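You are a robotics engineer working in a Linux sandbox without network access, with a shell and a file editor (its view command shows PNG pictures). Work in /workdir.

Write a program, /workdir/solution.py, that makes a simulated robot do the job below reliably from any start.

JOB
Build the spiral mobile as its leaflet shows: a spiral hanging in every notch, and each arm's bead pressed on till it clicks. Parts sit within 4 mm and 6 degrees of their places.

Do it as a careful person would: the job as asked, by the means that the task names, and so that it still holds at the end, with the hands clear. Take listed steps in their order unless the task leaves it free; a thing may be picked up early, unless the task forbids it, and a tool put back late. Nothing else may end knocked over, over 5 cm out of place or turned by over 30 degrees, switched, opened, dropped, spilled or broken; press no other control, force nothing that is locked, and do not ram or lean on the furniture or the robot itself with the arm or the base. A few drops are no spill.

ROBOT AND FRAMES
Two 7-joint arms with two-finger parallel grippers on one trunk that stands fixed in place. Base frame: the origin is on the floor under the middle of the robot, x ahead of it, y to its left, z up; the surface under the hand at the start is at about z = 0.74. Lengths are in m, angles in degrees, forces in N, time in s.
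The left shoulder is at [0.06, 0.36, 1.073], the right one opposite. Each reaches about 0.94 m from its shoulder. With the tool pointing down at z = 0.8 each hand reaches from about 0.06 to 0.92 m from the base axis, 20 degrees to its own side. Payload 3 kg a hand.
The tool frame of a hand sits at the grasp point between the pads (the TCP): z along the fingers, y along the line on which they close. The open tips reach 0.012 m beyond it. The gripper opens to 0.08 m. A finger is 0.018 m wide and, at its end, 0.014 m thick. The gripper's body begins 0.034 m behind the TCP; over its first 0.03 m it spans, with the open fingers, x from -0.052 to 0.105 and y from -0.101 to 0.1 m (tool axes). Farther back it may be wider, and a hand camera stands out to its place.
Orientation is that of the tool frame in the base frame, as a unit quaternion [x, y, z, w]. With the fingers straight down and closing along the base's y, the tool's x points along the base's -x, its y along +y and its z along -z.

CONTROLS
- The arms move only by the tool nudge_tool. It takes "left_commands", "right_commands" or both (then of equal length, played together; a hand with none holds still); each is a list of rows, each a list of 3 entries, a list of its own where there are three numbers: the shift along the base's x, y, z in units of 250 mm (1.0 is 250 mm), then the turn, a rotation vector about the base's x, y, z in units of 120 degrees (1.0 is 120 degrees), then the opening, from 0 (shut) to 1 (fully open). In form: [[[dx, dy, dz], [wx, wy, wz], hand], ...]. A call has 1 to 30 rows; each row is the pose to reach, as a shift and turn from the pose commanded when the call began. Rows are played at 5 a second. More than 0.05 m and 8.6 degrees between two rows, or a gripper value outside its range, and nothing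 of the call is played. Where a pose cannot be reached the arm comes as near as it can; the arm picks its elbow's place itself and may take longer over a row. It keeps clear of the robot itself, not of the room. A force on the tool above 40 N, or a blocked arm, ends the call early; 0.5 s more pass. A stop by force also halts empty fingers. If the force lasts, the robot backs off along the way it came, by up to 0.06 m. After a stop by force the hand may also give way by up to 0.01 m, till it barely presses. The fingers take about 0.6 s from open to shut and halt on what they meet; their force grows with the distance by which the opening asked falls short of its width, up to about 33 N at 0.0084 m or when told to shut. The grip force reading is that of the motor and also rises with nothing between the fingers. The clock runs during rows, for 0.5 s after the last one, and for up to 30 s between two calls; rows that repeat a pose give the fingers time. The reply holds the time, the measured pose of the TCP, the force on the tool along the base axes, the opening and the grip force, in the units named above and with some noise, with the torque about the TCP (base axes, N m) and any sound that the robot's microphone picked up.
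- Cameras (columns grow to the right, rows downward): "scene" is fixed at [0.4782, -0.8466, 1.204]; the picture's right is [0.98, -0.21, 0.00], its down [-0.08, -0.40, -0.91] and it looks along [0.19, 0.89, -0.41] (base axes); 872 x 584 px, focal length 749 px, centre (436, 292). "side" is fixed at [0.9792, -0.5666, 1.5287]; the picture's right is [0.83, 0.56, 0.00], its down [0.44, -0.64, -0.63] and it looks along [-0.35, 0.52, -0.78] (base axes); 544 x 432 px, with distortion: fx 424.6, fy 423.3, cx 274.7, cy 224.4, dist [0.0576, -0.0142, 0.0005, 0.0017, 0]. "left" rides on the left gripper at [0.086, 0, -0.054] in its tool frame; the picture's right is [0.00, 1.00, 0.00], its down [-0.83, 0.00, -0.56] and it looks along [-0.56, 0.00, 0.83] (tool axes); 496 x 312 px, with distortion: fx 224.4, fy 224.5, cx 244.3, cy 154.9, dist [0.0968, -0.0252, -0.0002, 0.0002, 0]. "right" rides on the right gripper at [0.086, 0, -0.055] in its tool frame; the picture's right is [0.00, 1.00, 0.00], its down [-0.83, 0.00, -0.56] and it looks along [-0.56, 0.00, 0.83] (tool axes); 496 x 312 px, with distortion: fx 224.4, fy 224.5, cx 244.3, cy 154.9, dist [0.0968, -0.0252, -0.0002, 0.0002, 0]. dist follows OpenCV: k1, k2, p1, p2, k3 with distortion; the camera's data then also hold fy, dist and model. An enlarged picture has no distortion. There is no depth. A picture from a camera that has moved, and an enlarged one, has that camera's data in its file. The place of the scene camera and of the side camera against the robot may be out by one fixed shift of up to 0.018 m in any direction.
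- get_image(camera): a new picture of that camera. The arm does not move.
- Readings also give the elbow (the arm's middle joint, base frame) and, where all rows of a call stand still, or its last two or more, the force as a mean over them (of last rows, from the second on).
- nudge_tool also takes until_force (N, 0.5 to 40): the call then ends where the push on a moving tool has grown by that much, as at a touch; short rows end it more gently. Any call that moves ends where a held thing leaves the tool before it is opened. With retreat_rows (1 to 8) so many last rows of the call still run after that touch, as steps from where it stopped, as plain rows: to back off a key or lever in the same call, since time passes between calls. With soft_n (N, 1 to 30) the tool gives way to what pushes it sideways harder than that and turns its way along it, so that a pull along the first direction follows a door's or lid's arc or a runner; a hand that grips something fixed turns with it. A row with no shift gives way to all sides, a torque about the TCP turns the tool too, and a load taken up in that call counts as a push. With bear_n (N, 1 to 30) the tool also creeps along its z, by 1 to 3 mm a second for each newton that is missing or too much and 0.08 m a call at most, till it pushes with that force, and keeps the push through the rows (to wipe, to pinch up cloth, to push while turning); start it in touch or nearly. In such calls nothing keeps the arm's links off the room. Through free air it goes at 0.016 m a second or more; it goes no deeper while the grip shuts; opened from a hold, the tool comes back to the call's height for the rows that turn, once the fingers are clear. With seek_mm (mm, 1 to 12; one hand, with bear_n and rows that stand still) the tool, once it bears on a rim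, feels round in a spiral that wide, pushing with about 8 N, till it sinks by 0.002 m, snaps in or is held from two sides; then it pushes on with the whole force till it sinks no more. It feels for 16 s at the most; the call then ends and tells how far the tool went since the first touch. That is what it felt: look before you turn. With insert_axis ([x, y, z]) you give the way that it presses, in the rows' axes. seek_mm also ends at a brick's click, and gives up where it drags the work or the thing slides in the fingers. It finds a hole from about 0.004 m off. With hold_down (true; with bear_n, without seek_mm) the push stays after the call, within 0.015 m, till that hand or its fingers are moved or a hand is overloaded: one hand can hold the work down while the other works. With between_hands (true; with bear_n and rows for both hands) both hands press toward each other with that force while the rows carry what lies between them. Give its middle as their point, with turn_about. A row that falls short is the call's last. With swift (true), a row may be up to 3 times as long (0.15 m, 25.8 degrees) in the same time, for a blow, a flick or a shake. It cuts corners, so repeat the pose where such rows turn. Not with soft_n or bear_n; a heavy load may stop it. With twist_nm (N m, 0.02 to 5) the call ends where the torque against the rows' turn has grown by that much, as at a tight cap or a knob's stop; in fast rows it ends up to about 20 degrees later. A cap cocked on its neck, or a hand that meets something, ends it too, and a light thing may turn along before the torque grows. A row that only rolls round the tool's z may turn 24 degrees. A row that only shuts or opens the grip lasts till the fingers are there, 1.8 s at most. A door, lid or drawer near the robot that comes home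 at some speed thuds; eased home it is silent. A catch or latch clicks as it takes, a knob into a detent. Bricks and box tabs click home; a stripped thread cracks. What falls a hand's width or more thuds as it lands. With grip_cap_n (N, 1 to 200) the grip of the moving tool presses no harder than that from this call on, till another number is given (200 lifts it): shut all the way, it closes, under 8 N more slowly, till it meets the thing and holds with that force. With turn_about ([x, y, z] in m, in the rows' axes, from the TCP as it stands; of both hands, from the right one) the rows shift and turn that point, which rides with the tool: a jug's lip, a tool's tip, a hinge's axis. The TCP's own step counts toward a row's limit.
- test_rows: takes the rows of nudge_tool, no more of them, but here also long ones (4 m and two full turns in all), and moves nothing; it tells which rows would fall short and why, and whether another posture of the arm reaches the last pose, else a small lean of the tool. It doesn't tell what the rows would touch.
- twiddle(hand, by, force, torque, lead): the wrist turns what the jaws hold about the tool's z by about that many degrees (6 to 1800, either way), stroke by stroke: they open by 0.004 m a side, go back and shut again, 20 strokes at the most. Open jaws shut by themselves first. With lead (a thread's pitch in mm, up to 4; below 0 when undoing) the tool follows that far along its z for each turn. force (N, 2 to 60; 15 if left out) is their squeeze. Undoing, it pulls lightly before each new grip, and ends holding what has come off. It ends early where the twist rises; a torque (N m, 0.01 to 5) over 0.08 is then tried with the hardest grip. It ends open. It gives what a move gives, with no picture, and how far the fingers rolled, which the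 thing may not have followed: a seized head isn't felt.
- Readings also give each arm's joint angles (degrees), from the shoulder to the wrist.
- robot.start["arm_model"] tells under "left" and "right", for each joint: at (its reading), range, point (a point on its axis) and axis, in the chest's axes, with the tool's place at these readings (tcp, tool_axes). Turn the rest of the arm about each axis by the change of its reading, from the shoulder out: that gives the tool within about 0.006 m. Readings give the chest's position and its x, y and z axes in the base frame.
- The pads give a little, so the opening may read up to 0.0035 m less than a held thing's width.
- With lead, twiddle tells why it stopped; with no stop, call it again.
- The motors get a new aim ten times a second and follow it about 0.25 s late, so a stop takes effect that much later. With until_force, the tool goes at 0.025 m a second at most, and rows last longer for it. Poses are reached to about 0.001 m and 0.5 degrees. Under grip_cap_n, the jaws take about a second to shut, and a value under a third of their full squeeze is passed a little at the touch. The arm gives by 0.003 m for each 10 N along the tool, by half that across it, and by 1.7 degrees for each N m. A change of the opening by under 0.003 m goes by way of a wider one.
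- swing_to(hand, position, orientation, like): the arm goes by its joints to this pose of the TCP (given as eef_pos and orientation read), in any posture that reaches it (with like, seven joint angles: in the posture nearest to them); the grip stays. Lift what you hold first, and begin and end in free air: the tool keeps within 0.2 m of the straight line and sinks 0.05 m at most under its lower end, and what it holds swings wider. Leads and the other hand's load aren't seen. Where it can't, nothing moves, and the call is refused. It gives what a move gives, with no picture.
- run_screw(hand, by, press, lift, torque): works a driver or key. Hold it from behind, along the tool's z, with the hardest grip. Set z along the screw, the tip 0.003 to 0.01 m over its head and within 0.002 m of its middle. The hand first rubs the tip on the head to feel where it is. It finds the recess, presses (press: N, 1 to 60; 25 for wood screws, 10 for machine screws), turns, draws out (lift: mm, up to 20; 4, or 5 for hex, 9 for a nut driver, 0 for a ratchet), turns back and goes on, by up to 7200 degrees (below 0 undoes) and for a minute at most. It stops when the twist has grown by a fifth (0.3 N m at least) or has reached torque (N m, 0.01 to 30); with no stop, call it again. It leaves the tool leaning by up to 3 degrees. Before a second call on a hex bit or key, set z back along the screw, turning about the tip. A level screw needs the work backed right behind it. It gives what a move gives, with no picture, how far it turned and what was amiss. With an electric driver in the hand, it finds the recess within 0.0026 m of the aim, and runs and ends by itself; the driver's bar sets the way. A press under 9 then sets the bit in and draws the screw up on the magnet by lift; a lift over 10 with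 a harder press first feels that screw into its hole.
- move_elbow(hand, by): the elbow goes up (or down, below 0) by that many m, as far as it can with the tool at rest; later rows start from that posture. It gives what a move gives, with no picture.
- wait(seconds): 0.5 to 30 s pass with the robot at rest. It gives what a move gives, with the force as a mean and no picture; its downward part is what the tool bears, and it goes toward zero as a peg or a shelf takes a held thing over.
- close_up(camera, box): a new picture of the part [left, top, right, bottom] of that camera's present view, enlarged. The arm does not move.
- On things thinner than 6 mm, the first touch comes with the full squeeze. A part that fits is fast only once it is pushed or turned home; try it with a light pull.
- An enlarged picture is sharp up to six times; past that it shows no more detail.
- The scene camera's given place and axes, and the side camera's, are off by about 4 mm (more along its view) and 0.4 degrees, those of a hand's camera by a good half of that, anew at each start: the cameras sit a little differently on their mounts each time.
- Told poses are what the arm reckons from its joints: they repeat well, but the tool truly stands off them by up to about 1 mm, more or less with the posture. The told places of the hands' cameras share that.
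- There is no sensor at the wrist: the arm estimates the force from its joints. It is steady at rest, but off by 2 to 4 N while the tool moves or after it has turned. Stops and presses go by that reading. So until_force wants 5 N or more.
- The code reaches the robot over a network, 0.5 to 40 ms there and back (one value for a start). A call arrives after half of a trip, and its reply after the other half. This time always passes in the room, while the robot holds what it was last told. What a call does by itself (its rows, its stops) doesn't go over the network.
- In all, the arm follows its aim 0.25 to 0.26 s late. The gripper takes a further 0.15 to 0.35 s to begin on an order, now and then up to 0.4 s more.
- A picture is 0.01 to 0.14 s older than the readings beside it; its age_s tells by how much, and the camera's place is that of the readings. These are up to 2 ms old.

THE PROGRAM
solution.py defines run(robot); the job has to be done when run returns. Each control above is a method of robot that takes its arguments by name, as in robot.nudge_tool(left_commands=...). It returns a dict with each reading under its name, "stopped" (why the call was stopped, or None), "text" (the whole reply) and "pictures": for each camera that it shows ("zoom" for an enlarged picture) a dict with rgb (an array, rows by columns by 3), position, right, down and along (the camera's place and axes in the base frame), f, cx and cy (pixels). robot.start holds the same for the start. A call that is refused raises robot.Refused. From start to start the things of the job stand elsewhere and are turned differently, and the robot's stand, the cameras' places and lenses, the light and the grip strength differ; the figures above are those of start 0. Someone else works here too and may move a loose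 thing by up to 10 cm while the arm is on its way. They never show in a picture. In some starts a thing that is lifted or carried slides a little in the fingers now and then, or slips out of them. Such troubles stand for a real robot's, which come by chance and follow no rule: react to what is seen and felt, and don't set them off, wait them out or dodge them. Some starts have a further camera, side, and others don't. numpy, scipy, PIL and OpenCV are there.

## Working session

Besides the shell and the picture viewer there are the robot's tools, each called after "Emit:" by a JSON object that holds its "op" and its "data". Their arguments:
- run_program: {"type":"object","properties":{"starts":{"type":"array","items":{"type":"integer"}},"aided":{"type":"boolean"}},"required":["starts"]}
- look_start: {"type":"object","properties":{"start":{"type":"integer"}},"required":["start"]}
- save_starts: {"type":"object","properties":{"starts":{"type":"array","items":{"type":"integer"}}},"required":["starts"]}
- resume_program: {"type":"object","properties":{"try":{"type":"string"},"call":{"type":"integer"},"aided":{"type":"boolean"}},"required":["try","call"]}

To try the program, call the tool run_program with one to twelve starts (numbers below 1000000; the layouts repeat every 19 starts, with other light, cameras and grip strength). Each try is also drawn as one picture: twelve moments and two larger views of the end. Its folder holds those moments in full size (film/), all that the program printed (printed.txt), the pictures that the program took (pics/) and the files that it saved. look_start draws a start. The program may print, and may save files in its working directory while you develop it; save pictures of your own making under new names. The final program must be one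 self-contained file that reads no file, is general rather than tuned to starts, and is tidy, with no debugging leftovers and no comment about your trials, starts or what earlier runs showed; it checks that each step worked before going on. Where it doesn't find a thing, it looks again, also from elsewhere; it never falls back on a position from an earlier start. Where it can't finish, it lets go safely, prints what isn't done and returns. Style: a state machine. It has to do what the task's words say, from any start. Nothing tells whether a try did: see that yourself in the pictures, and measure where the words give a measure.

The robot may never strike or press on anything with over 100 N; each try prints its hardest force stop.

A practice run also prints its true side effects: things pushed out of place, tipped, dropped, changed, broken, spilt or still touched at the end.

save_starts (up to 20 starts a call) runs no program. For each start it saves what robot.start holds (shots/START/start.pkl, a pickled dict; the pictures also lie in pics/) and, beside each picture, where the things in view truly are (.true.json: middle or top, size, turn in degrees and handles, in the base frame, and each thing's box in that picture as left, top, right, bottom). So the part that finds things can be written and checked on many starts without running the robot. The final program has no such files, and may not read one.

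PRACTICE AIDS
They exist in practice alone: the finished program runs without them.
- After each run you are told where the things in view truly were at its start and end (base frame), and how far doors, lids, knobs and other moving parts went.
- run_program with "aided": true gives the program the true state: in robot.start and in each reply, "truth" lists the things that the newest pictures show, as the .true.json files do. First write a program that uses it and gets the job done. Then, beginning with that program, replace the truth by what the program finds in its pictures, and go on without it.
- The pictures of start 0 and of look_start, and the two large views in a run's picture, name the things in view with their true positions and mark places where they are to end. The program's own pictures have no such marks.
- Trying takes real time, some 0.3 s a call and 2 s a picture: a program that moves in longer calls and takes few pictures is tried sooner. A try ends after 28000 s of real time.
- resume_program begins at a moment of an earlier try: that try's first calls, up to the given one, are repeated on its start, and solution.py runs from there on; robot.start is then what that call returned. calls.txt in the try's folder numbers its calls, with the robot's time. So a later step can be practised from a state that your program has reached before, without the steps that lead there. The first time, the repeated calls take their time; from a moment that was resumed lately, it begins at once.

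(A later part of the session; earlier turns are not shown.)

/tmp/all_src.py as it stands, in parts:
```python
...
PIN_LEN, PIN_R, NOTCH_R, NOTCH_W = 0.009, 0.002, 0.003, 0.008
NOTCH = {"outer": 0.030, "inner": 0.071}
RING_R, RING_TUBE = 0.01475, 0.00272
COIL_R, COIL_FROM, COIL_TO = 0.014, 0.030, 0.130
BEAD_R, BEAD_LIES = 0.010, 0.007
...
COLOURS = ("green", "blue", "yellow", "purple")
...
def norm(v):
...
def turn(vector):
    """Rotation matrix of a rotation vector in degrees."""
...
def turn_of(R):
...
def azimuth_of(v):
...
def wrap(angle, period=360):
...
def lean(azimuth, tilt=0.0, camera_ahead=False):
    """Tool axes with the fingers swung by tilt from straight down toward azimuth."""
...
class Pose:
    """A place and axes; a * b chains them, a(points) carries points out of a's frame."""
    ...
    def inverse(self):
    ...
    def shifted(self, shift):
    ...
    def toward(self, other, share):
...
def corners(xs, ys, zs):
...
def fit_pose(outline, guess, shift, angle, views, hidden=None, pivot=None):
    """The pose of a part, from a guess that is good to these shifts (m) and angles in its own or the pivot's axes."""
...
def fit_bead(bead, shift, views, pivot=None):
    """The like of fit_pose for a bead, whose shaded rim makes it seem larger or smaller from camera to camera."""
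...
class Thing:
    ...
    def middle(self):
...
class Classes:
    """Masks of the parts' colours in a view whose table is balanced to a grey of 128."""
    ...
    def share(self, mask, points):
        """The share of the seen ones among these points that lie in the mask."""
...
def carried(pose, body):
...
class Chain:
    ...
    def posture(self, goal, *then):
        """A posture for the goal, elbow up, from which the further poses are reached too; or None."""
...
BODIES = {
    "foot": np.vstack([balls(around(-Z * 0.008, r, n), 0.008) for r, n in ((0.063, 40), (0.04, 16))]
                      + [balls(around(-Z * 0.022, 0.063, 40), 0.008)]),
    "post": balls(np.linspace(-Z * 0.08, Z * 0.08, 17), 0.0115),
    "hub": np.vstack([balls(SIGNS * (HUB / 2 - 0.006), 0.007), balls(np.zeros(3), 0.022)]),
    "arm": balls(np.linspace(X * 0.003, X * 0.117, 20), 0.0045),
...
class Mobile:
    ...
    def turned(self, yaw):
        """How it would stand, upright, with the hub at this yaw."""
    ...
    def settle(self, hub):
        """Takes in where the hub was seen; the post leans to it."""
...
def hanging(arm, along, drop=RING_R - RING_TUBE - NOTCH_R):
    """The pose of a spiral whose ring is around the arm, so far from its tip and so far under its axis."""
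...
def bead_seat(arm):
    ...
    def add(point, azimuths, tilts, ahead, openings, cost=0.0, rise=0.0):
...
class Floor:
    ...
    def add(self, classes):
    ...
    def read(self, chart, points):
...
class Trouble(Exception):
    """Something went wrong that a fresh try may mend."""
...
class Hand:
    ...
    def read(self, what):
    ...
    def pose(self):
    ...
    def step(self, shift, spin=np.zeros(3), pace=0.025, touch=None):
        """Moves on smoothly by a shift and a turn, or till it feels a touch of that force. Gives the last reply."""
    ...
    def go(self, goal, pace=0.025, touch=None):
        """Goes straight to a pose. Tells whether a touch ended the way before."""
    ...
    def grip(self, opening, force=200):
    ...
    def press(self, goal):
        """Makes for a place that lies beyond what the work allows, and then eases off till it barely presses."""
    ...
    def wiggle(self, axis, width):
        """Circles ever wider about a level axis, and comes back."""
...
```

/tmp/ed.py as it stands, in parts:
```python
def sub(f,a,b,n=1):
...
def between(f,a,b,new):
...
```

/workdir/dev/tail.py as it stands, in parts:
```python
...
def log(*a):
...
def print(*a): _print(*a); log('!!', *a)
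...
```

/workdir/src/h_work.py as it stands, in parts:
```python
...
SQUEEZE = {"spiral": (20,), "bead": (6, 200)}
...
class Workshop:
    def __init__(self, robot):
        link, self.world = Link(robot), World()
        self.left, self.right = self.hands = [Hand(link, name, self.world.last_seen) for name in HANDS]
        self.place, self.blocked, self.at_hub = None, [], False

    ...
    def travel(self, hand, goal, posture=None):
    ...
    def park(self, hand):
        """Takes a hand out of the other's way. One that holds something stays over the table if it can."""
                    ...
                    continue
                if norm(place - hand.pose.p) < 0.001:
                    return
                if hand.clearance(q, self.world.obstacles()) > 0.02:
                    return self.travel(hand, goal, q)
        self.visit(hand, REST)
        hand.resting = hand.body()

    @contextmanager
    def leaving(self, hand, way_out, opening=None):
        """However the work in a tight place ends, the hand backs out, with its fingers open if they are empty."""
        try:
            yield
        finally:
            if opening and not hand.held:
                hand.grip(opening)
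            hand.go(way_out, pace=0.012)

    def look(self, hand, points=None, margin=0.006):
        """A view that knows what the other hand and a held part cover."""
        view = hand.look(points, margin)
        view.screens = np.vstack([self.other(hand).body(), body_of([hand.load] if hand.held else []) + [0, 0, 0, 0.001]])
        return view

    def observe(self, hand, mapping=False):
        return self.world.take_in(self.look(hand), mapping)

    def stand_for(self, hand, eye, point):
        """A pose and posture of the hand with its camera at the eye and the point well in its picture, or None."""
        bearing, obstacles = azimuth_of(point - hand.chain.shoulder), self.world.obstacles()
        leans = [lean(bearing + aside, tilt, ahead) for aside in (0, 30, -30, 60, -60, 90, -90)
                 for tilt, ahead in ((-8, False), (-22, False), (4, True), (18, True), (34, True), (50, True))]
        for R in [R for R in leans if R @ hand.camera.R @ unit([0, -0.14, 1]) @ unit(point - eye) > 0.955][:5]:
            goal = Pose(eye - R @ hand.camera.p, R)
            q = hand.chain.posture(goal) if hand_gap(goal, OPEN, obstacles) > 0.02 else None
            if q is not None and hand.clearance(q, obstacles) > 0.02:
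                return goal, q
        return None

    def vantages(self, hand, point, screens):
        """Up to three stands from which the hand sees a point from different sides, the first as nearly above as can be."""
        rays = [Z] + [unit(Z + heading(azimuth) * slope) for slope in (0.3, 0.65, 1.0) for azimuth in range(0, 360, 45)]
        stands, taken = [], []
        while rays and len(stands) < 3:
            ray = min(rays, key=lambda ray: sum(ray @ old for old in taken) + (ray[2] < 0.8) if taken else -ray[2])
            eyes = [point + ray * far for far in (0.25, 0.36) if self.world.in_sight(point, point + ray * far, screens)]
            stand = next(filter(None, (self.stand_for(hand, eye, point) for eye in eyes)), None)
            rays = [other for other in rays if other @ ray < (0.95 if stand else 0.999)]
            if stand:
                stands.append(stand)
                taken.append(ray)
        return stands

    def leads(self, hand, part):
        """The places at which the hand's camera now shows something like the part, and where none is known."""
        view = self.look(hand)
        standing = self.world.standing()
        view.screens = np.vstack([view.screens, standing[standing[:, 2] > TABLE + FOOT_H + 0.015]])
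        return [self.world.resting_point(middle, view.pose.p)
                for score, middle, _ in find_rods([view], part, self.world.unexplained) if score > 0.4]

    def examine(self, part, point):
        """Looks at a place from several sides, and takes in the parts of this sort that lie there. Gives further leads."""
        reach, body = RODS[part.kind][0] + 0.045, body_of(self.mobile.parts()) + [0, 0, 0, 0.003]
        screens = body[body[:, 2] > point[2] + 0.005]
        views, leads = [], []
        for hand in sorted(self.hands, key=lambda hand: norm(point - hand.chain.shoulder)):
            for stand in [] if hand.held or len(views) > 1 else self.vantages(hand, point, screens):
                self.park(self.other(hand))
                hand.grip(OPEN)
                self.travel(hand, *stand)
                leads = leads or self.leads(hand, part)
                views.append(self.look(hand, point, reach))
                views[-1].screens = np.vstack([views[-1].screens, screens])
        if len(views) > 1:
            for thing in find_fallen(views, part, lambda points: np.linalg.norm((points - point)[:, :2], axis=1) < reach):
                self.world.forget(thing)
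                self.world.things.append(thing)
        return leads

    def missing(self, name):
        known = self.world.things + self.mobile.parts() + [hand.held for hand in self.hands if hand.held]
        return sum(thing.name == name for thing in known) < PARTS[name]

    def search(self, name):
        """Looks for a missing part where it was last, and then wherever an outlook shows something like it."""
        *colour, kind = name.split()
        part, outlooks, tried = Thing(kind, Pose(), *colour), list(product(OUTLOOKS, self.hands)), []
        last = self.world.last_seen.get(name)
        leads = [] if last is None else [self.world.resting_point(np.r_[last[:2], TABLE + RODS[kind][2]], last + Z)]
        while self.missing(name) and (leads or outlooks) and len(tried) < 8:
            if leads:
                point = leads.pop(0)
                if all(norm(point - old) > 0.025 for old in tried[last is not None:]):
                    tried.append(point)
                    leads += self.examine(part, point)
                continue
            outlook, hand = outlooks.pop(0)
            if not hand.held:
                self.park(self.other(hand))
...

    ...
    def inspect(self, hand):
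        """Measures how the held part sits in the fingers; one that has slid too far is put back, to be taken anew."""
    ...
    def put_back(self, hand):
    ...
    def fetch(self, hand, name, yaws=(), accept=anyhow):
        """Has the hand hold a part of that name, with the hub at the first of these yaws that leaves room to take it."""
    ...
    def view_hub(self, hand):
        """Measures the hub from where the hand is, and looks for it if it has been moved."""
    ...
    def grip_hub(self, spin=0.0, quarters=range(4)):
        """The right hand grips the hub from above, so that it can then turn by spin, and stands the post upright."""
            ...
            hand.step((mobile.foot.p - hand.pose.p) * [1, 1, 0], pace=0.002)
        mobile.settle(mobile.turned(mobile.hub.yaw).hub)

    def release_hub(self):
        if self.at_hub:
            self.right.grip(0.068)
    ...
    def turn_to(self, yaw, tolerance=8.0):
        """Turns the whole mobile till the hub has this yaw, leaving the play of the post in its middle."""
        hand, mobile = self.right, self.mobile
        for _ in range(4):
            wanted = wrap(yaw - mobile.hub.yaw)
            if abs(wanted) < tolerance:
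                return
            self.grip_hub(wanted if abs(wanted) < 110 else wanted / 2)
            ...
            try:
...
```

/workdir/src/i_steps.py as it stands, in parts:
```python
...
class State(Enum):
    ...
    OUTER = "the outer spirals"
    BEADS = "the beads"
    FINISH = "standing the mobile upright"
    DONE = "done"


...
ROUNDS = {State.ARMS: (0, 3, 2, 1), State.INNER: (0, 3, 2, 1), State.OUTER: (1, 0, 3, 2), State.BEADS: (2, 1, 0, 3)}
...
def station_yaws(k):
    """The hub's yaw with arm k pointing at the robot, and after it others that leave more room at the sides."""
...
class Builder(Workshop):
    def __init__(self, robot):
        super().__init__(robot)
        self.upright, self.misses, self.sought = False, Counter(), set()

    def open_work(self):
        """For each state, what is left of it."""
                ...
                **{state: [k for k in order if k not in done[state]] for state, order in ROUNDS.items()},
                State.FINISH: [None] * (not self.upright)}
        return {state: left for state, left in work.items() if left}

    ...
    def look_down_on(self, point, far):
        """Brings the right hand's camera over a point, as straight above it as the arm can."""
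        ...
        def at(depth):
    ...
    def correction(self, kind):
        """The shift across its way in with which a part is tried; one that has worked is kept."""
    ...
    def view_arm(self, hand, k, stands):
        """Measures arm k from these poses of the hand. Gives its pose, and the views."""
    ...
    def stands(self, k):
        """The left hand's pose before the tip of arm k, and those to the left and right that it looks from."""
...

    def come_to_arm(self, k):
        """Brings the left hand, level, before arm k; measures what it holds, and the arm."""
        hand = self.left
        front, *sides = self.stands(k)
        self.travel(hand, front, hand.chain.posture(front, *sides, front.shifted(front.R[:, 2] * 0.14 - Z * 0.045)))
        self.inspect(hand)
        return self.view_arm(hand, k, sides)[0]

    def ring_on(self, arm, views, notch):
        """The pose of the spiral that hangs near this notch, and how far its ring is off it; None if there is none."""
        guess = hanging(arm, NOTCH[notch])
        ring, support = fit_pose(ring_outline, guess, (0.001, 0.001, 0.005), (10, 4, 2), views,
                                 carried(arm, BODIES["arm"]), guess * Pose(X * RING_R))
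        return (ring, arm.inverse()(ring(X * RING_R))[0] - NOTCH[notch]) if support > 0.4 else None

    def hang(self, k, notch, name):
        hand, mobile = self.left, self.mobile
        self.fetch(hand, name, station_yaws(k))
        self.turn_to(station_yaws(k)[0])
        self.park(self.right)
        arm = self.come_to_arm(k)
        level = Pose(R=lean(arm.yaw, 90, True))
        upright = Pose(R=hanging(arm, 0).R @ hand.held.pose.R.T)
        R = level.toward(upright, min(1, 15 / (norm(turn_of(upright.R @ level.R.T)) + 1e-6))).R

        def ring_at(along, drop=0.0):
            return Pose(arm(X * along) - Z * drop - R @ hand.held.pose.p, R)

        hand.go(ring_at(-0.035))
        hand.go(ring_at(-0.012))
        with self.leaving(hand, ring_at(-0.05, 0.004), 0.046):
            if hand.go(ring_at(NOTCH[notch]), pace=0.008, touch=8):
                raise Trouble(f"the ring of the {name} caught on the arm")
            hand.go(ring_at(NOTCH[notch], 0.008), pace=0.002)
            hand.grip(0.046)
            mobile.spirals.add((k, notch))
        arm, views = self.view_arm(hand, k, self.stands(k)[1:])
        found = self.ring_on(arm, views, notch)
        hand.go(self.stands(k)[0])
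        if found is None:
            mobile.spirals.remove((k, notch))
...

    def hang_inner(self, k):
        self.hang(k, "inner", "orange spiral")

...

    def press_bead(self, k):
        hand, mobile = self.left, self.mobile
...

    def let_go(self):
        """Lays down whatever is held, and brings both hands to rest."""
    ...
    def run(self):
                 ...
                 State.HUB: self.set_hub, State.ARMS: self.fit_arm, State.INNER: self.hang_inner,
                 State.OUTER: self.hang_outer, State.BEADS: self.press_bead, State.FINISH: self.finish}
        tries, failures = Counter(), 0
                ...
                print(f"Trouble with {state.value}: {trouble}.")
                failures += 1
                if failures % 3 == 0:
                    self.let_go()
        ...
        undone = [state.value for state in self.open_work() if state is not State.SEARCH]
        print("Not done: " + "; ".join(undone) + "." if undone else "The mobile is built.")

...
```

```bash
cd /workdir && grep -h "ring off" runs/02[5-9]*/log.txt runs/03*/log.txt | awk '{print $3}' | sort -n | awk '{printf "%s ", $1}'; echo; grep -h STATE runs/031*/log.txt | cut -c1-200; cat /tmp/fkall1.txt; sed -n 1,60p src/d_find.py
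```

```text
-0.8 -0.7 -0.5 -0.4 -0.3 -0.3 -0.3 -0.2 -0.2 -0.2 -0.2 -0.1 -0.1 -0.1 -0.1 0.0 0.0 0.0 0.1 0.1 0.1 0.1 0.1 0.1 0.2 0.2 0.2 0.2 0.2 0.2 0.3 0.3 0.3 0.3 0.3 0.4 0.4 0.4 0.5 0.5 0.5 0.5 0.6 0.6 0.6 0.6 0.7 0.7 0.7 0.7 0.7 0.8 0.8 0.8 0.8 0.8 0.9 0.9 0.9 0.9 1.0 1.1 1.2 1.2 1.2 1.4 1.4 1.6 1.7 1.9 2.4 2.5 3.1 3.2 3.4 
   STATE hang_outer az0 r69 57/+0 98/+0 | az90 r68 57/+0 | az-178 r70 58/+1 100/+1 | az-90 r69 57/+2 99/+1
   STATE turn_to az0 r70 57/+1 99/+1 | az90 r69 57/+1 98/+0 | az180 r68 57/+0 | az-88 r70 58/+1 100/+0
   STATE turn_to az0 r70 57/+1 99/+1 | az90 r69 57/+1 98/+0 188/-90 | az180 r68 57/+0 | az-88 r70 58/+1 100/+0
   STATE hang_outer az0 r69 57/+1 99/+1 | az90 r69 57/+0 98/+0 | az180 r68 56/+0 98/+1 | az-88 r70 58/+1 100/+0
   STATE turn_to az-27 r69 57/+1 98/+0 | az64 r69 57/+0 99/+0 | az154 r68 57/+0 98/+1 | az-114 r70 58/+1 100/+0
   STATE turn_to az1 r69 57/+2 99/+1 | az91 r69 57/+1 99/+1 | az180 r69 57/+0 98/+1 | az-88 r70 57/+1 99/+0
   STATE press_bead az0 r69 57/+2 99/+1 | az91 r68 56/+1 98/+0 | az180 r69 57/+1 98/+2 | az-88 r71 58/+1 100/+1
   STATE turn_to az2 r71 59/+1 100/+0 | az89 r69 57/+2 99/+1 | az-179 r68 56/+1 98/+0 | az-90 r68 57/+1 98/+2
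   STATE turn_to az2 r71 59/+1 100/+0 | az89 r69 57/+2 99/+1 | az-179 r68 56/+1 98/+0 | az-90 r68 57/+1 98/+2
   STATE press_bead az2 r71 58/+1 100/+0 | az90 r69 57/+2 99/+1 | az-179 r68 57/+1 99/+1 | az-90 r68 57/+1 98/+2
   STATE turn_to az0 r68 57/+1 98/+2 | az92 r71 59/+1 100/+0 | az180 r70 58/+1 99/+1 | az-89 r68 57/+1 99/+1
   STATE turn_to az0 r68 57/+1 98/+2 | az92 r71 59/+1 100/+0 | az180 r70 58/+1 99/+1 | az-89 r68 57/+1 99/+1
   STATE press_bead az0 r69 58/+1 99/+2 | az92 r71 59/+1 100/+0 | az-179 r68 57/+2 98/+1 | az-88 r68 57/+1 99/+1
   STATE turn_to az1 r69 57/+1 100/+1 | az89 r69 58/+1 99/+2 | az-178 r70 58/+1 100/+0 | az-88 r68 57/+2 98/+1
   STATE turn_to az1 r69 57/+1 100/+1 | az89 r69 58/+1 99/+2 | az-178 r70 58/+1 100/+0 | az-88 r68 57/+2 98/+1
   STATE press_bead az1 r69 57/+1 100/+1 | az89 r69 58/+1 99/+2 | az-178 r68 57/+0 98/-1 | az-89 r68 57/+2 98/+1
   STATE turn_to az1 r69 57/+1 100/+1 | az89 r69 58/+1 99/+2 | az-178 r68 57/+0 98/-1 | az-89 r68 57/+2 98/+1
# ---------------------------------------------------------------- finding things in a picture

HUES = {"orange": (10, 38, 0.85), "yellow": (45, 70, 0.75), "green": (90, 150, 0.3),
        "blue": (-170, -130, 0.55), "purple": (-110, -55, 0.35)}


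class Thing:
    def __init__(self, kind, pose, colour=None, merit=1.0):
        self.kind, self.pose, self.colour, self.merit = kind, pose, colour, merit

    def at(self, pose):
        return Thing(self.kind, pose, self.colour, self.merit)

    def outline(self, eye):
        if self.kind == "bead":
            return bead_outline(eye, self.colour)
        return {"post": post_outline, "hub": hub_outline, "arm": arm_outline, "spiral": ring_outline}[self.kind](eye)

    def fitted(self, shift, angle, views, pivot=None):
        """Its pose in these views, and the share of its outline that was found."""
        if self.kind == "bead":
            return fit_bead(self, shift, views, pivot)
        return fit_pose(self.outline, self.pose, shift, angle, views, None, pivot)

    @property
    def name(self):
        return f"{self.colour} {self.kind}" if self.colour else self.kind

    @property
    def middle(self):
        return self.pose(X * {"arm": ARM_LEN / 2, "spiral": -0.0565}.get(self.kind, 0.0))


def extent(thing):
    """Points that span the outline by which a part is measured."""
    return thing.pose(thing.outline(np.array([0.3, 0.4, 0.5]))[:, :3])


def table_colour(view):
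    """The commonest near-grey colour of the table under the camera."""
    grid = corners(np.arange(0.45, 0.8, 0.005), view.pose.p[1] * 0.6 + np.arange(-0.2, 0.2, 0.005), (TABLE,))
    colours = view.sample(view.project(grid[view.shows(grid)])[None])[0] + 1
    chroma, centre = np.log(colours / colours.mean(1, keepdims=True)), np.zeros(3)
    for width in (0.25, 0.15, 0.08, 0.05, 0.03):
        off = np.linalg.norm(chroma - centre, axis=1)
        near = off <= max(width, np.percentile(off, 10))
        centre = np.median(chroma[near], 0)
    return np.exp(centre) * np.percentile(colours[near].mean(1), 60)


class Classes:
    """Masks of the parts' colours in a view whose table is balanced to a grey of 128."""

    def __init__(self, view):
        self.view = view
        rgb = cv2.GaussianBlur(view.rgb, (0, 0), 0.7) + 2
        r, g, b = np.log(rgb).transpose(2, 0, 1)
        a, c = r - (g + b) / 2, 0.866 * (g - b)
        hue, self.chroma, self.value = np.degrees(np.arctan2(c, a)), np.hypot(a, c), rgb.max(2) / 128
        self.open = view.covered == 0
```

```bash
cd /workdir && sed -n 1,208p src/b_fit.py | grep -n "^def \|^class \|    def \|\"\"\"" | cut -c1-170; sed -n '/^def fit_pose/,/^def /p' src/b_fit.py | head -30; cat dev/sum.sh; ls runs/031_start9 | tail -30 | tr '\n' ' '
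```

```text
10:def camera_of(picture):
14:class View:
15:    """An undistorted picture with the pose of its camera (x right, y down, z ahead)."""
17:    def __init__(self, picture, pose, white=np.ones(3), tool=None, opening=None):
31:    def project(self, points):
35:    def on_level(self, pixels, height):
36:        """Where the rays of these pixels meet the level plane at that height."""
41:    def sample(self, pixels, image=None):
46:    def shows(self, points, margin=4):
47:        """Which points lie in the picture and not behind the camera's own fingers."""
54:def screened(points, eye, screens):
55:    """Which points have one of these balls (rows of place and radius) between them and the eye."""
62:def corners(xs, ys, zs):
71:def edge(points, along, inward, tint, seen=True):
72:    """Outline points as rows: place, direction, way to the inside, what marks the inside, whether seen."""
78:def spaced(a, b, count):
82:def line_edge(a, b, inward, tint, count, seen=True):
86:def circle(centre, u, v, radius, angles):
87:    """Points of a circle in the plane of u and v, with their tangents and outward directions."""
92:def tube_edge(points, along, radius, eye, tint):
97:def box_edge(half, eye, tint, rounded, pitch=0.004, trim=0.003):
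98:    """The silhouette of a box about the origin, whose edges along x, y and z are rounded by these radii."""
114:def placed(outline, pose, pivot):
115:    """Turns the outline of a part in its own frame into one that rides on a six-number step of the pivot."""
118:    def moved(x, view):
126:def probe(outline, x, sigma, view, hidden):
127:    """Pixels and inward normals of the seen outline, and how each unknown moves it along them."""
143:def edge_profiles(view, pixels, normal, tint, width):
144:    """How strongly the inside's tint sets in at each step along the normals."""
152:def coarse_step(strength, slope, offset, reach, random):
153:    """The step of the unknowns that lays most outline points on edges, by annealed sampling."""
172:def fit(outline, sigma, views, hidden=None, search=(1.0, 0.25)):
173:    """Lays an outline on the edges in the views. Gives the unknowns and the share of points that found an edge."""
201:def fit_pose(outline, guess, shift, angle, views, hidden=None, pivot=None):
202:    """The pose of a part, from a guess that is good to these shifts (m) and angles in its own or the pivot's axes."""
def fit_pose(outline, guess, shift, angle, views, hidden=None, pivot=None):
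    """The pose of a part, from a guess that is good to these shifts (m) and angles in its own or the pivot's axes."""
    pivot = pivot or guess
    sigma = np.r_[np.broadcast_to(shift, 3), np.broadcast_to(angle, 3)]
    x, support = fit(placed(outline, guess, pivot), sigma, views, hidden)
    return pivot.stepped(x) * pivot.inverse() * guess, support


#!/bin/bash
# sum.sh RUN : short digest of each start's log
for d in /workdir/runs/$1_start*; do echo "--- $(basename $d) $(grep 'end real' $d/log.txt) | $(grep ' place' $d/log.txt | head -1| cut -c1-70)"; grep "^!!\|Traceback\|Error" $d/log.txt | cut -c1-150 | uniq -c; echo "    rings: $(grep 'ring off' $d/log.txt | awk '{printf "%s ",$3}') relays: $(grep -c '== relay' $d/log.txt) seeks: $(grep -c ' seek<' $d/log.txt)"; done
f113.jpg f114.jpg f115.jpg f116.jpg f117.jpg f118.jpg f119.jpg f120.jpg f121.jpg f122.jpg f123.jpg f124.jpg f125.jpg f126.jpg f127.jpg f128.jpg f129.jpg f130.jpg f131.jpg f132.jpg f133.jpg f134.jpg f135.jpg film film.png log.txt pics printed.txt solution.py world.pkl 
```

```bash
cd /workdir; grep -h "fit .* ring_on" runs/027*/log.txt runs/03*/log.txt | sed 's/.*sup=\([0-9.]*\).* d=\(.*\) r=\(\[[^]]*\]\).*yaw=\(.*\) tilt.*/\1 \3 \4/' | sort -n | awk 'NR<=8 || NR%6==0' ; grep -h "fit .* view_arm<come" runs/031*/log.txt | sed 's/.*sup=\([0-9.]*\).* d=\(.*\) r=\(\[[^]]*\]\).*/\1 \2 \3/' | tail -14; grep -c "" runs/031_start9/log.txt; grep "end real" runs/031_start9/log.txt; grep -n "== press_bead" runs/031_start9/log.txt; cat /tmp/fk_*:1.txt | cut -c1-300
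```

```text
0.44 [-3.   0.4  0.1] -89.0
0.48 [-0.2  0.5  0.6] -88.0
0.53 [-2.2  1.8  0.5] -90.0
0.54 [ 4.4  0.8 -0.1] -90.0
0.55 [ 0.3 -1.5 -0.7] -89.0
0.55 [ 1.2 -1.9 -0.5] -92.0
0.55 [ 1.5 -0.5 -0. ] -89.0
0.56 [-1.9  0.7  0.3] -89.0
0.60 [ 0.2 -0.5  0. ] -88.0
0.62 [ 0.5 -0.6  0.2] -90.0
0.64 [ 0.6 -1.5  0. ] -88.0
0.75 [ 0.7 -1.1  0.5] -89.0
0.79 [ 1.1 -1.1  0.2] -90.0
0.86 [ 0.3 -1.1 -0. ] -89.0
0.90 [-1.8 -1.7 -0.6] [-0.  -0.3  1. ]
0.89 [0.5 0.7 0. ] [-0.  -0.  -0.4]
0.74 [-0.4  2.6 -0.5] [ 0.   0.3 -1.5]
0.86 [-1.1 -2.3  0. ] [0.  0.5 1.1]
0.77 [0.6 1.2 0.9] [ 0.   0.9 -0.7]
0.66 [0.4 0.1 0.5] [ 0.   0.9 -0.3]
0.69 [0.  0.3 0. ] [ 0.   0.6 -0.4]
0.69 [-0.8  2.3 -0.2] [-0.   0.3 -1.1]
0.67 [-1.8 -2.4 -0.4] [0.  0.3 1.3]
0.70 [-0.3  1.3  0.1] [ 0.   0.6 -0.6]
0.62 [-0.6  1.6  0.1] [-0.   0.6 -1. ]
0.64 [-0.7 -0.4 -0. ] [-0.   0.6 -0.2]
0.77 [-0.5  1.7 -0. ] [ 0.   0.5 -0.9]
0.63 [-2.3 -2.4 -0.4] [-0.   0.3  1.2]
1075
end real 1328 calls 1009 cpu 75
753:== press_bead [2] real=844
828:== press_bead [1] real=958
902:== press_bead [0] real=1092
994:== press_bead [3] real=1222
== 0:1 1x the hub on the post: the hub slipped out of the right hand. | 1x the arms in the hub: the arm slipped out of the right hand. | 1x the inner spirals: the orange spiral slipped out of the left hand. | 1x the outer spirals: the yellow spiral slipped out of the left hand. | 1x the beads: the y
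== 1:1 3x the arms in the hub: the arm slipped out of the right hand. | 1x the beads: the yellow bead slipped out of the left hand. | OK   P=[ 0.69 -0.13] t=1373 carry=516 cpu=70 turns=14 relays=ara,yeb,blb drops=ara@[ 0.61 -0.27]a0 ara@[ 0.67 -0.31]a0 ara@[ 0.71 -0.22]a0 yeb@[ 0.5  -0.29]a0
== 2:1 3x the arms in the hub: the arm slipped out of the right hand. | 3x the inner spirals: the orange spiral slipped out of the left hand. | 1x the outer spirals: the blue spiral slipped out of the left hand. | 1x the outer spirals: the green spiral slipped out of the left hand. | 1x the outer sp
== 3:1 2x the arms in the hub: the arm slipped out of the right hand. | 2x the inner spirals: the orange spiral slipped out of the left hand. | 2x the outer spirals: the yellow spiral slipped out of the left hand. | OK   P=[ 0.67 -0.05] t=1426 carry=531 cpu=63 turns=15 relays=pub,grb,ara,ara,yes dro
== 4:1 OK   P=[0.67 0.  ] t=1528 carry=555 cpu=137 turns=16 relays=yeb,ors,pus,blb,blb,blb drops=ara@[ 0.76 -0.11]a0 ors@[0.68 0.62]a0 blb@[0.83 0.17]a0 blb@[0.82 0.19]a176 blb@[0.82 0.16]a174 blb@[0.81 0.26]a0 grb@[0.56 0.11]a0
== 5:1 OK   P=[ 0.65 -0.02] t=1205 carry=475 cpu=55 turns=12 relays=grb,pub drops=ara@[ 0.64 -0.22]a0 yes@[0.48 0.16]a0
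== 6:1 9x the hub on the post: the hub can't be got at. | 1x Not done: the hub on the post; the arms in the hub; the inner spirals; the outer spirals; the beads; standing    P=[0.64 0.07] t=178 carry=36 cpu=6 turns=0 relays=grb,huh,huh,huh,huh,huh,huh,huh,huh,huh drops=grb@[0.7  0.23]a0 huh@[0.76 0.
```

```bash
cd /workdir && grep "fit .* ring_on" runs/027*/log.txt runs/03*/log.txt | sed 's/^runs.\([^/]*\).log.txt: *fit \([0-9]*\).*sup=\([0-9.]*\).*/\3 \1 \2/' | sort -n | head -4; cat dev/fits.py; python3 - <<'E'
import subprocess,cv2,numpy as np
L=subprocess.getoutput(r"""grep "fit .* ring_on" runs/027*/log.txt runs/03*/log.txt | sed 's/^runs.\([^/]*\).log.txt: *fit \([0-9]*\).*sup=\([0-9.]*\).*/\3 \1 \2/' | sort -n""").split('\n')
ims=[cv2.imread(f'/workdir/runs/{l.split()[1]}/f{int(l.split()[2]):03d}.jpg') for l in (L[0],L[1],L[-1])]
cv2.imwrite('/tmp/m.png',np.vstack(ims))
E
```

```text
0.44 027_start9 67
0.48 027_start9 81
0.53 027_start9 60
0.54 027_start9 100
import sys,glob,cv2,numpy as np
run=glob.glob(f'/workdir/runs/{sys.argv[1]}*')[0]; ims=[]
for n in sys.argv[2:]:
    im=cv2.imread(f'{run}/f{int(n):03d}.jpg'); ims+=[im[:,i:i+496] for i in range(0,im.shape[1],496)]
while len(ims)%3: ims.append(ims[0]*0)
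cv2.imwrite('/tmp/m.png',np.vstack([np.hstack(ims[i:i+3]) for i in range(0,len(ims),3)]))
```

View /tmp/m.png

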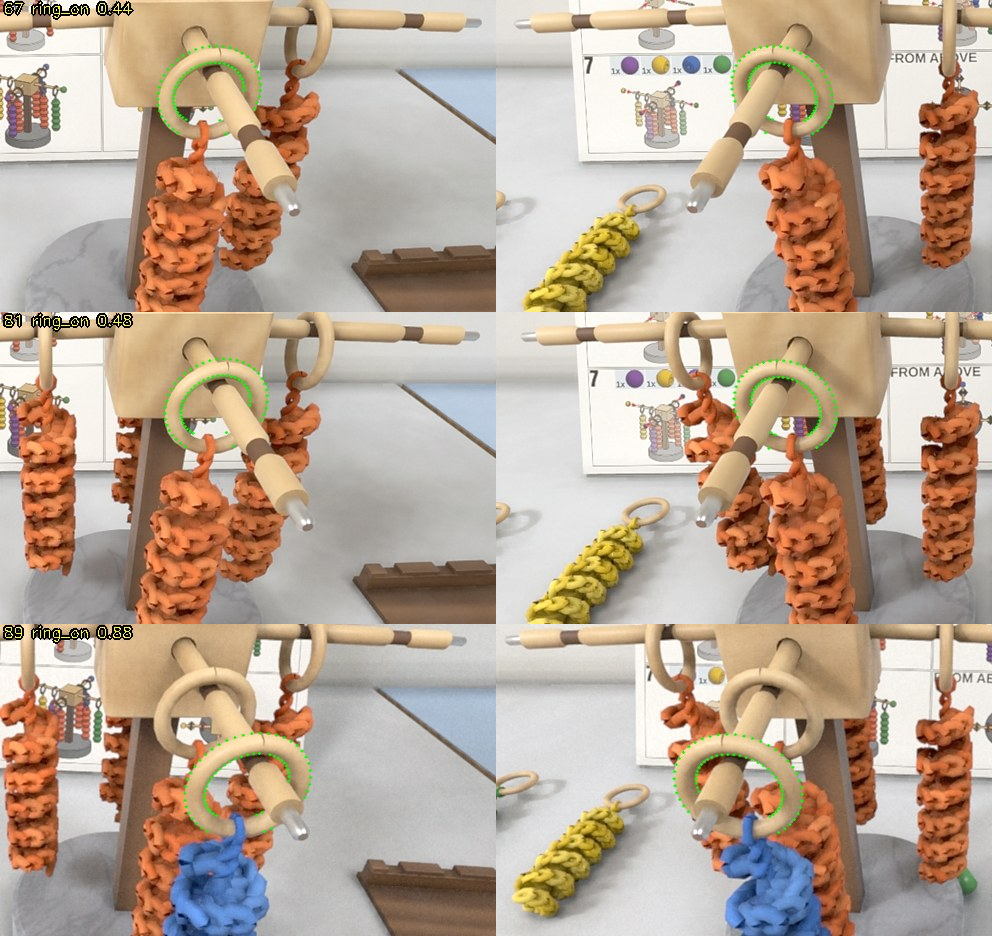

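```bash
cd /workdir && sed -n 60,80p src/d_find.py; sed -n 172,200p src/b_fit.py; cat dev/ed.py; cat /tmp/fk_{6,7,8,9,10,11,12}:1.txt | cut -c1-520
```

```text
        self.open = view.covered == 0
        self.colour = {name: (hue > lo) & (hue < hi) & (self.chroma > least) & self.open
                       for name, (lo, hi, least) in HUES.items()}
        wood = (hue > 15) & (hue < 52) & (self.chroma > 0.22) & (self.chroma < 0.85) & self.open
        lighter = (hue - 35) / 8 + (self.value - 0.78) / 0.15
        self.light, self.dark = wood & (lighter > 0), wood & (lighter <= 0)
        self.grey = (self.chroma < 0.2) & self.open
        self.rim = cv2.dilate(np.pad(~self.open[1:-1, 1:-1], 1, constant_values=True).astype(np.uint8), np.ones((3, 3))) > 0

    def share(self, mask, points):
        """The share of the seen ones among these points that lie in the mask."""
        seen = points[self.view.shows(points, 1)]
        at = np.rint(self.view.project(seen)).astype(int)
        return float(mask[at[:, 1], at[:, 0]].mean()) if len(seen) else 0.0

    def blobs(self, mask, height, close=0, thin=0):
        """Each whole patch of the mask, laid on the level plane: middle, long direction, length, width, area."""
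        mask = mask.astype(np.uint8)
        for size, operation in ((close, cv2.MORPH_CLOSE), (thin, cv2.MORPH_OPEN)):
            if size:
                mask = cv2.morphologyEx(mask, operation, cv2.getStructuringElement(cv2.MORPH_ELLIPSE, (size, size)))
def fit(outline, sigma, views, hidden=None, search=(1.0, 0.25)):
    """Lays an outline on the edges in the views. Gives the unknowns and the share of points that found an edge."""
    sigma = np.asarray(sigma, float)
    z, support, random = np.zeros(len(sigma)), 0.0, np.random.default_rng(0)
    for reach in (*search, 0, 0, 0):
        probes = [(v, probe(outline, z * sigma, sigma, v, hidden)) for v in views]
        probes = [(v, p) for v, p in probes if len(p[0])]
        if sum(len(p[0]) for _, p in probes) < 12:
            return z * sigma, 0.0
        slope = np.vstack([p[3] for _, p in probes])
        width = int(np.clip(3 * reach * np.linalg.norm(slope, axis=1).max(), 4, 120))
        strength = np.vstack([edge_profiles(v, *p[:3], width) for v, p in probes])
        if reach:
            z += coarse_step(strength, slope, z, reach, random) * (sigma > 0)
            continue
        rows = np.arange(len(slope))
        peak = np.argmax((strength * np.exp(-np.arange(-width, width + 1) ** 2 / 32))[:, 1:-1], 1) + 1
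        before, top, after = (strength[rows, peak + k] for k in (-1, 0, 1))
        gap = peak - width + np.clip(0.5 * (before - after) / np.minimum(before - 2 * top + after, -1e-6), -1, 1)
        trust = np.clip(top / 0.05, 0, 1) ** 2 * (top >= np.maximum(before, after))
        step = np.zeros(len(z))
        for _ in range(6):
            weight = trust / (1 + (gap - slope @ step) ** 2) ** 2 / 4
            step = np.linalg.solve(slope.T * weight @ slope + np.eye(len(z)), slope.T @ (weight * gap) - z)
        z += step
        support = float(np.mean((trust > 0.3) & (np.abs(gap - slope @ step) < 1.5)))
    return z * sigma, support


def sub(f,a,b,n=1):
    p='/workdir/'+(f if '/' in f else 'src/'+f); s=open(p).read()
    assert a in s,(f,a[:70])
    open(p,'w').write(s.replace(a,b) if n==0 else s.replace(a,b,n))
def between(f,a,b,new):
    p='/workdir/'+(f if '/' in f else 'src/'+f); s=open(p).read(); i=s.index(a); j=s.index(b,i) if b else len(s)
    open(p,'w').write(s[:i]+new+s[j:])
== 6:1 9x the hub on the post: the hub can't be got at. | 1x Not done: the hub on the post; the arms in the hub; the inner spirals; the outer spirals; the beads; standing    P=[0.64 0.07] t=178 carry=36 cpu=6 turns=0 relays=grb,huh,huh,huh,huh,huh,huh,huh,huh,huh drops=grb@[0.7  0.23]a0 huh@[0.76 0.06]a90
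== 7:1 OK   P=[ 0.61 -0.01] t=1435 carry=560 cpu=120 turns=12 relays=grb,ors,yeb,yeb,blb drops=ors@[0.47 0.02]a0 ors@[0.53 0.35]a0 yeb@[ 0.61 -0.27]a0 blb@[0.44 0.15]a117
== 8:1 9x the arms in the hub: the arm can't be got at. | 1x Not done: the arms in the hub; the inner spirals; the outer spirals; the beads; standing the mobile upright.   P=[0.65 0.04] t=392 carry=168 cpu=33 turns=2 relays=yeb,ors,grb,blb,pub,ara,ara,ara,ara,ara,ara,ara,ara,ara drops=ara@[ 0.66 -0.05]a0cat: '/tmp/fk_11:1.txt': No such file or directory
cat: '/tmp/fk_12:1.txt': No such file or directory
```

```bash
cd /workdir && cp -r src /tmp/src_before_checks && python3 - <<'E'
exec(open('dev/ed.py').read())
between('i_steps.py','    def come_to_arm(self, k):','    def hang_inner(self, k):','''    def come_to_arm(self, k):
        """Brings the left hand, level, before arm k; measures what it holds, and the arm."""
        hand = self.left
        front, *sides = self.stands(k)
        self.travel(hand, front, hand.chain.posture(front, *sides, front.shifted(front.R[:, 2] * 0.14 - Z * 0.045)))
        if hand.held:
            self.inspect(hand)
        return self.view_arm(hand, k, sides)[0]

    def find_ring(self, arm, views, notch, colour):
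        """The spiral that was hung toward this notch, wherever on the arm it has ended; None if there is none."""
        classes, best, best_merit = [Classes(view) for view in views], None, 1.15
        for aside in (0, -1, 1, -2, 2, -3, -4, -5, -6, -7):
            along = NOTCH[notch] + 0.008 * aside
            if along > 0 and best_merit < 1.35:
                guess = hanging(arm, along)
                ring, support = fit_pose(ring_outline, guess, (0.001, 0.001, 0.005), (10, 4, 2), views,
                                         carried(arm, BODIES["arm"]), guess * Pose(X * RING_R))
                coil = ring(corners(-COIL_FROM - np.arange(0.002, 0.012, 0.002), np.linspace(-0.006, 0.006, 5), (0,)))
                merit = support + min(seen.share(seen.colour[colour], coil) for seen in classes)
                if merit > best_merit:
                    best, best_merit = Thing("spiral", ring, colour), merit
        return best

    def thread(self, arm, notch, first):
        """Leads the held spiral's ring along the arm from the first place on, and leaves it in the notch."""
        hand = self.left
        level, upright = Pose(R=lean(arm.yaw, 90, True)), Pose(R=hanging(arm, 0).R @ hand.held.pose.R.T)
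        R, ring = level.toward(upright, min(1, 20 / (norm(turn_of(upright.R @ level.R.T)) + 1e-6))).R, hand.held

        def ring_at(along, drop=0.0):
            return Pose(arm(X * along) - Z * drop - R @ ring.pose.p, R)

        with suppress(Slip), self.leaving(hand, ring_at(-0.05, 0.004), 0.046):
            for along in first:
                hand.go(ring_at(along), pace=0.015)
            if hand.go(ring_at(NOTCH[notch]), pace=0.008, touch=8):
                raise Trouble(f"the ring of the {ring.name} caught on the arm")
            hand.go(ring_at(NOTCH[notch], 0.008), pace=0.002)
            hand.grip(0.046)

    def true_up(self, k, notch):
        """Sees that the spiral hangs straight in its notch; if it doesn't, takes it once more and sets it there."""
        hand, colour = self.left, COLOURS[k] if notch == "outer" else "orange"
        front, *sides = self.stands(k)
        for tries_left in (2, 1, 0):
            arm, views = self.view_arm(hand, k, sides)
            spiral = self.find_ring(arm, views, notch, colour)
            hand.go(front)
            if spiral is None:
                self.mobile.spirals.discard((k, notch))
                raise Trouble(f"the {colour} spiral doesn't hang on its arm")
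            along = arm.inverse()(spiral.pose(X * RING_R))[0]
            twist = wrap(azimuth_of(spiral.pose.R[:, 2]) - arm.yaw, 180)
            if abs(along - NOTCH[notch]) < 0.002 and abs(twist) < 6 or not tries_left:
                return
            tool = Pose(spiral.pose(-X * 0.045), turn(Z * np.clip(twist, -12, 12) / 2) @ front.R)
            hand.grip(0.046)
            hand.go(tool.shifted(-front.R[:, 2] * (along + 0.05)))
            hand.go(tool, pace=0.01)
            hand.grip(0, SQUEEZE["spiral"][0])
            hand.held = spiral.at(hand.pose.inverse() * spiral.pose)
            self.thread(arm, notch, [along])

    def hang(self, k, notch, name):
        self.fetch(self.left, name, station_yaws(k))
        self.turn_to(station_yaws(k)[0])
        self.park(self.right)
        self.thread(self.come_to_arm(k), notch, (-0.035, -0.012))
        self.mobile.spirals.add((k, notch))
        self.true_up(k, notch)

''')
between('i_steps.py','    def press_bead(self, k):','    def let_go(self):','''    @contextmanager
    def holding_hub(self, k):
        """Turns arm k to the front, where the right hand holds the hub against presses along it."""
        self.turn_to(station_yaws(k)[0])
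        self.grip_hub(quarters=[k])
        try:
            yield
        finally:
            self.release_hub()

    def press_bead(self, k):
        hand, mobile = self.left, self.mobile
        self.fetch(hand, f"{COLOURS[k]} bead", station_yaws(k))
        with self.holding_hub(k):
            arm = self.come_to_arm(k)
            home = bead_seat(arm.shifted(Z * 0.0005) * self.correction("bead")) * hand.held.pose.inverse()
            inward, clicks = arm.R[:, 0], hand.link.clicks
            hand.go(home.shifted(-inward * 0.03))
            hand.go(home.shifted(-inward * (PIN_LEN + 0.003)))
            with self.leaving(hand, home.shifted(-inward * 0.06), 0.04):
                if self.press_on(home, inward):
                    hand.grip(0.04)
                    mobile.beads.add(k)
                    self.unchecked.add(k)
            if hand.link.clicks > clicks:
                self.clicked.add(k)
            if not hand.held:
                return self.true_arm(k)
        self.misses["bead"] += 1
        self.put_back(hand)
        raise Trouble(f"the {COLOURS[k]} bead missed its pin")

    def press_on(self, home, inward):
        """Presses the held bead against its pin till it clicks. Tells whether the pin has gone into it."""
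        hand = self.left
        clicks, bead = hand.link.clicks, hand.held
        for overtravel in (0.009, 0.009, 0.012, 0.015):
            hand.press(home.p + inward * overtravel)
            if hand.link.clicks > clicks:
                return True
            entered = (home.p - hand.pose.p) @ inward < 0.004
            if entered:
                # The pin is in, but askew: a new grip lets the bead come straight.
                hand.grip(0.026)
                hand.grip(0)
                hand.held = bead
            else:
                hand.step(inward * 0.003, pace=0.001)
                hand.wiggle(inward, 0.0012)
        return (home.p - hand.pose.p) @ inward < 0.004

    def true_arm(self, k):
        """With the hub held: presses the bead till it has clicked and the arm is home, and trues the outer spiral."""
        hand, mobile = self.left, self.mobile
        front, *sides = self.stands(k)
        for overtravel in (0.006, 0.009, 0.012, None):
            arm, views = self.view_arm(hand, k, sides)
            bead, support = fit_bead(Thing("bead", bead_seat(arm), COLOURS[k]), (0.002, 0.002, 0.004), views)
            hand.go(front)
            if support < 0.3:
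                mobile.beads.discard(k)
                self.clicked.discard(k)
                raise Trouble(f"the {COLOURS[k]} bead isn't on its pin")
            inward, clicks = arm.R[:, 0], hand.link.clicks
            short = (bead_seat(mobile.arm(k)).p - bead.p) @ inward
            if k in self.clicked and short < 0.003 or overtravel is None:
                break
            touching = Pose(bead.p - inward * (BEAD_R + 0.012), front.R)
            hand.grip(0.002)
            with self.leaving(hand, touching.shifted(-inward * 0.04)):
                hand.go(touching.shifted(-inward * 0.006))
                hand.press(touching.p + inward * (short + overtravel))
            if hand.link.clicks > clicks:
                self.clicked.add(k)
        self.unchecked.discard(k)
        self.true_up(k, "outer", (arm, views))

    def check_arm(self, k):
        with self.holding_hub(k):
            self.come_to_arm(k)
            self.true_arm(k)

    def finish(self, _):
        """Stands the mobile upright, and looks from above whether an arm has crept out of the hub."""
        hand, mobile = self.right, self.mobile
        self.turn_to(station_yaws(ROUNDS[State.BEADS][-1])[0])
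        self.look_down_on(mobile.hub.p, 0.22)
        self.view_hub(hand)
        for k in set(range(4)) - self.mended:
            bead = Thing("bead", bead_seat(mobile.arm(k)), COLOURS[k])
            seen, support = fit_bead(bead, (0.0005, 0.004, 0.004), [self.look(hand, bead.pose.p, 0.025)])
            if support < 0.3 or (bead.pose.p - seen.p) @ mobile.arm(k).R[:, 0] > 0.003:
                self.unchecked.add(k)
        self.mended |= self.unchecked
        self.upright = not self.unchecked

''')
sub('i_steps.py','''    def true_up(self, k, notch):''','''    def true_up(self, k, notch, measured=None):''')
sub('i_steps.py','''            arm, views = self.view_arm(hand, k, sides)
            spiral = self.find_ring(arm, views, notch, colour)
''','''            arm, views = measured or self.view_arm(hand, k, sides)
            spiral, measured = self.find_ring(arm, views, notch, colour), None
''')
sub('i_steps.py','''    BEADS = "the beads"
''','''    CHECK = "pressing an arm home"
    BEADS = "the beads"
''')
sub('i_steps.py','''        self.upright, self.misses, self.sought = False, Counter(), set()
''','''        self.upright, self.misses, self.sought = False, Counter(), set()
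        self.clicked, self.unchecked, self.mended = set(), set(), set()
''')
sub('i_steps.py','''                State.FINISH: [None] * (not self.upright)}''','''                State.CHECK: sorted(self.unchecked & mobile.beads), State.FINISH: [None] * (not self.upright)}''')
sub('i_steps.py','''    CHECK = "pressing an arm home"
    BEADS = "the beads"
''','''    BEADS = "the beads"
    CHECK = "checking the arms"
''')
sub('i_steps.py','''State.BEADS: self.press_bead, State.FINISH: self.finish}''','''State.BEADS: self.press_bead, State.CHECK: self.check_arm,
                 State.FINISH: self.finish}''')
sub('i_steps.py','''                failures += 1
''','''                failures, self.shaken = failures + 1, True
''')
sub('i_steps.py','''        print("Not done: "''','''        undone += [f"the click of the {COLOURS[k]} bead" for k in (self.mobile.beads if self.mobile else set()) - self.clicked]
        print("Not done: "''')
sub('h_work.py','''        self.place, self.blocked, self.at_hub = None, [], False''','''        self.place, self.blocked, self.at_hub, self.shaken = None, [], False, False''')
sub('h_work.py','''            if abs(wanted) < tolerance:
                return''','''            if abs(wanted) < tolerance and not self.shaken:
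                return''')
sub('h_work.py','''        mobile.settle(mobile.turned(mobile.hub.yaw).hub)

    def release_hub''','''        mobile.settle(mobile.turned(mobile.hub.yaw).hub)
        self.shaken = False

    def release_hub''')
sub('h_work.py','''        """Turns the whole mobile till the hub has this yaw, leaving the play of the post in its middle."""''','''        """Turns the whole mobile till the hub has this yaw, leaving the play of the post in its middle.

        After a trouble, which may have moved the mobile, the hub is measured and set upright in any case.
        """''')
E
cat /tmp/fk_{9,10,11,12,13,14,15,16,17,18}:1.txt | cut -c1-420
```

```text
cat: '/tmp/fk_11:1.txt': No such file or directory
cat: '/tmp/fk_12:1.txt': No such file or directory
cat: '/tmp/fk_13:1.txt': No such file or directory
cat: '/tmp/fk_14:1.txt': No such file or directory
cat: '/tmp/fk_15:1.txt': No such file or directory
cat: '/tmp/fk_16:1.txt': No such file or directory
cat: '/tmp/fk_17:1.txt': No such file or directory
cat: '/tmp/fk_18:1.txt': No such file or directory
```

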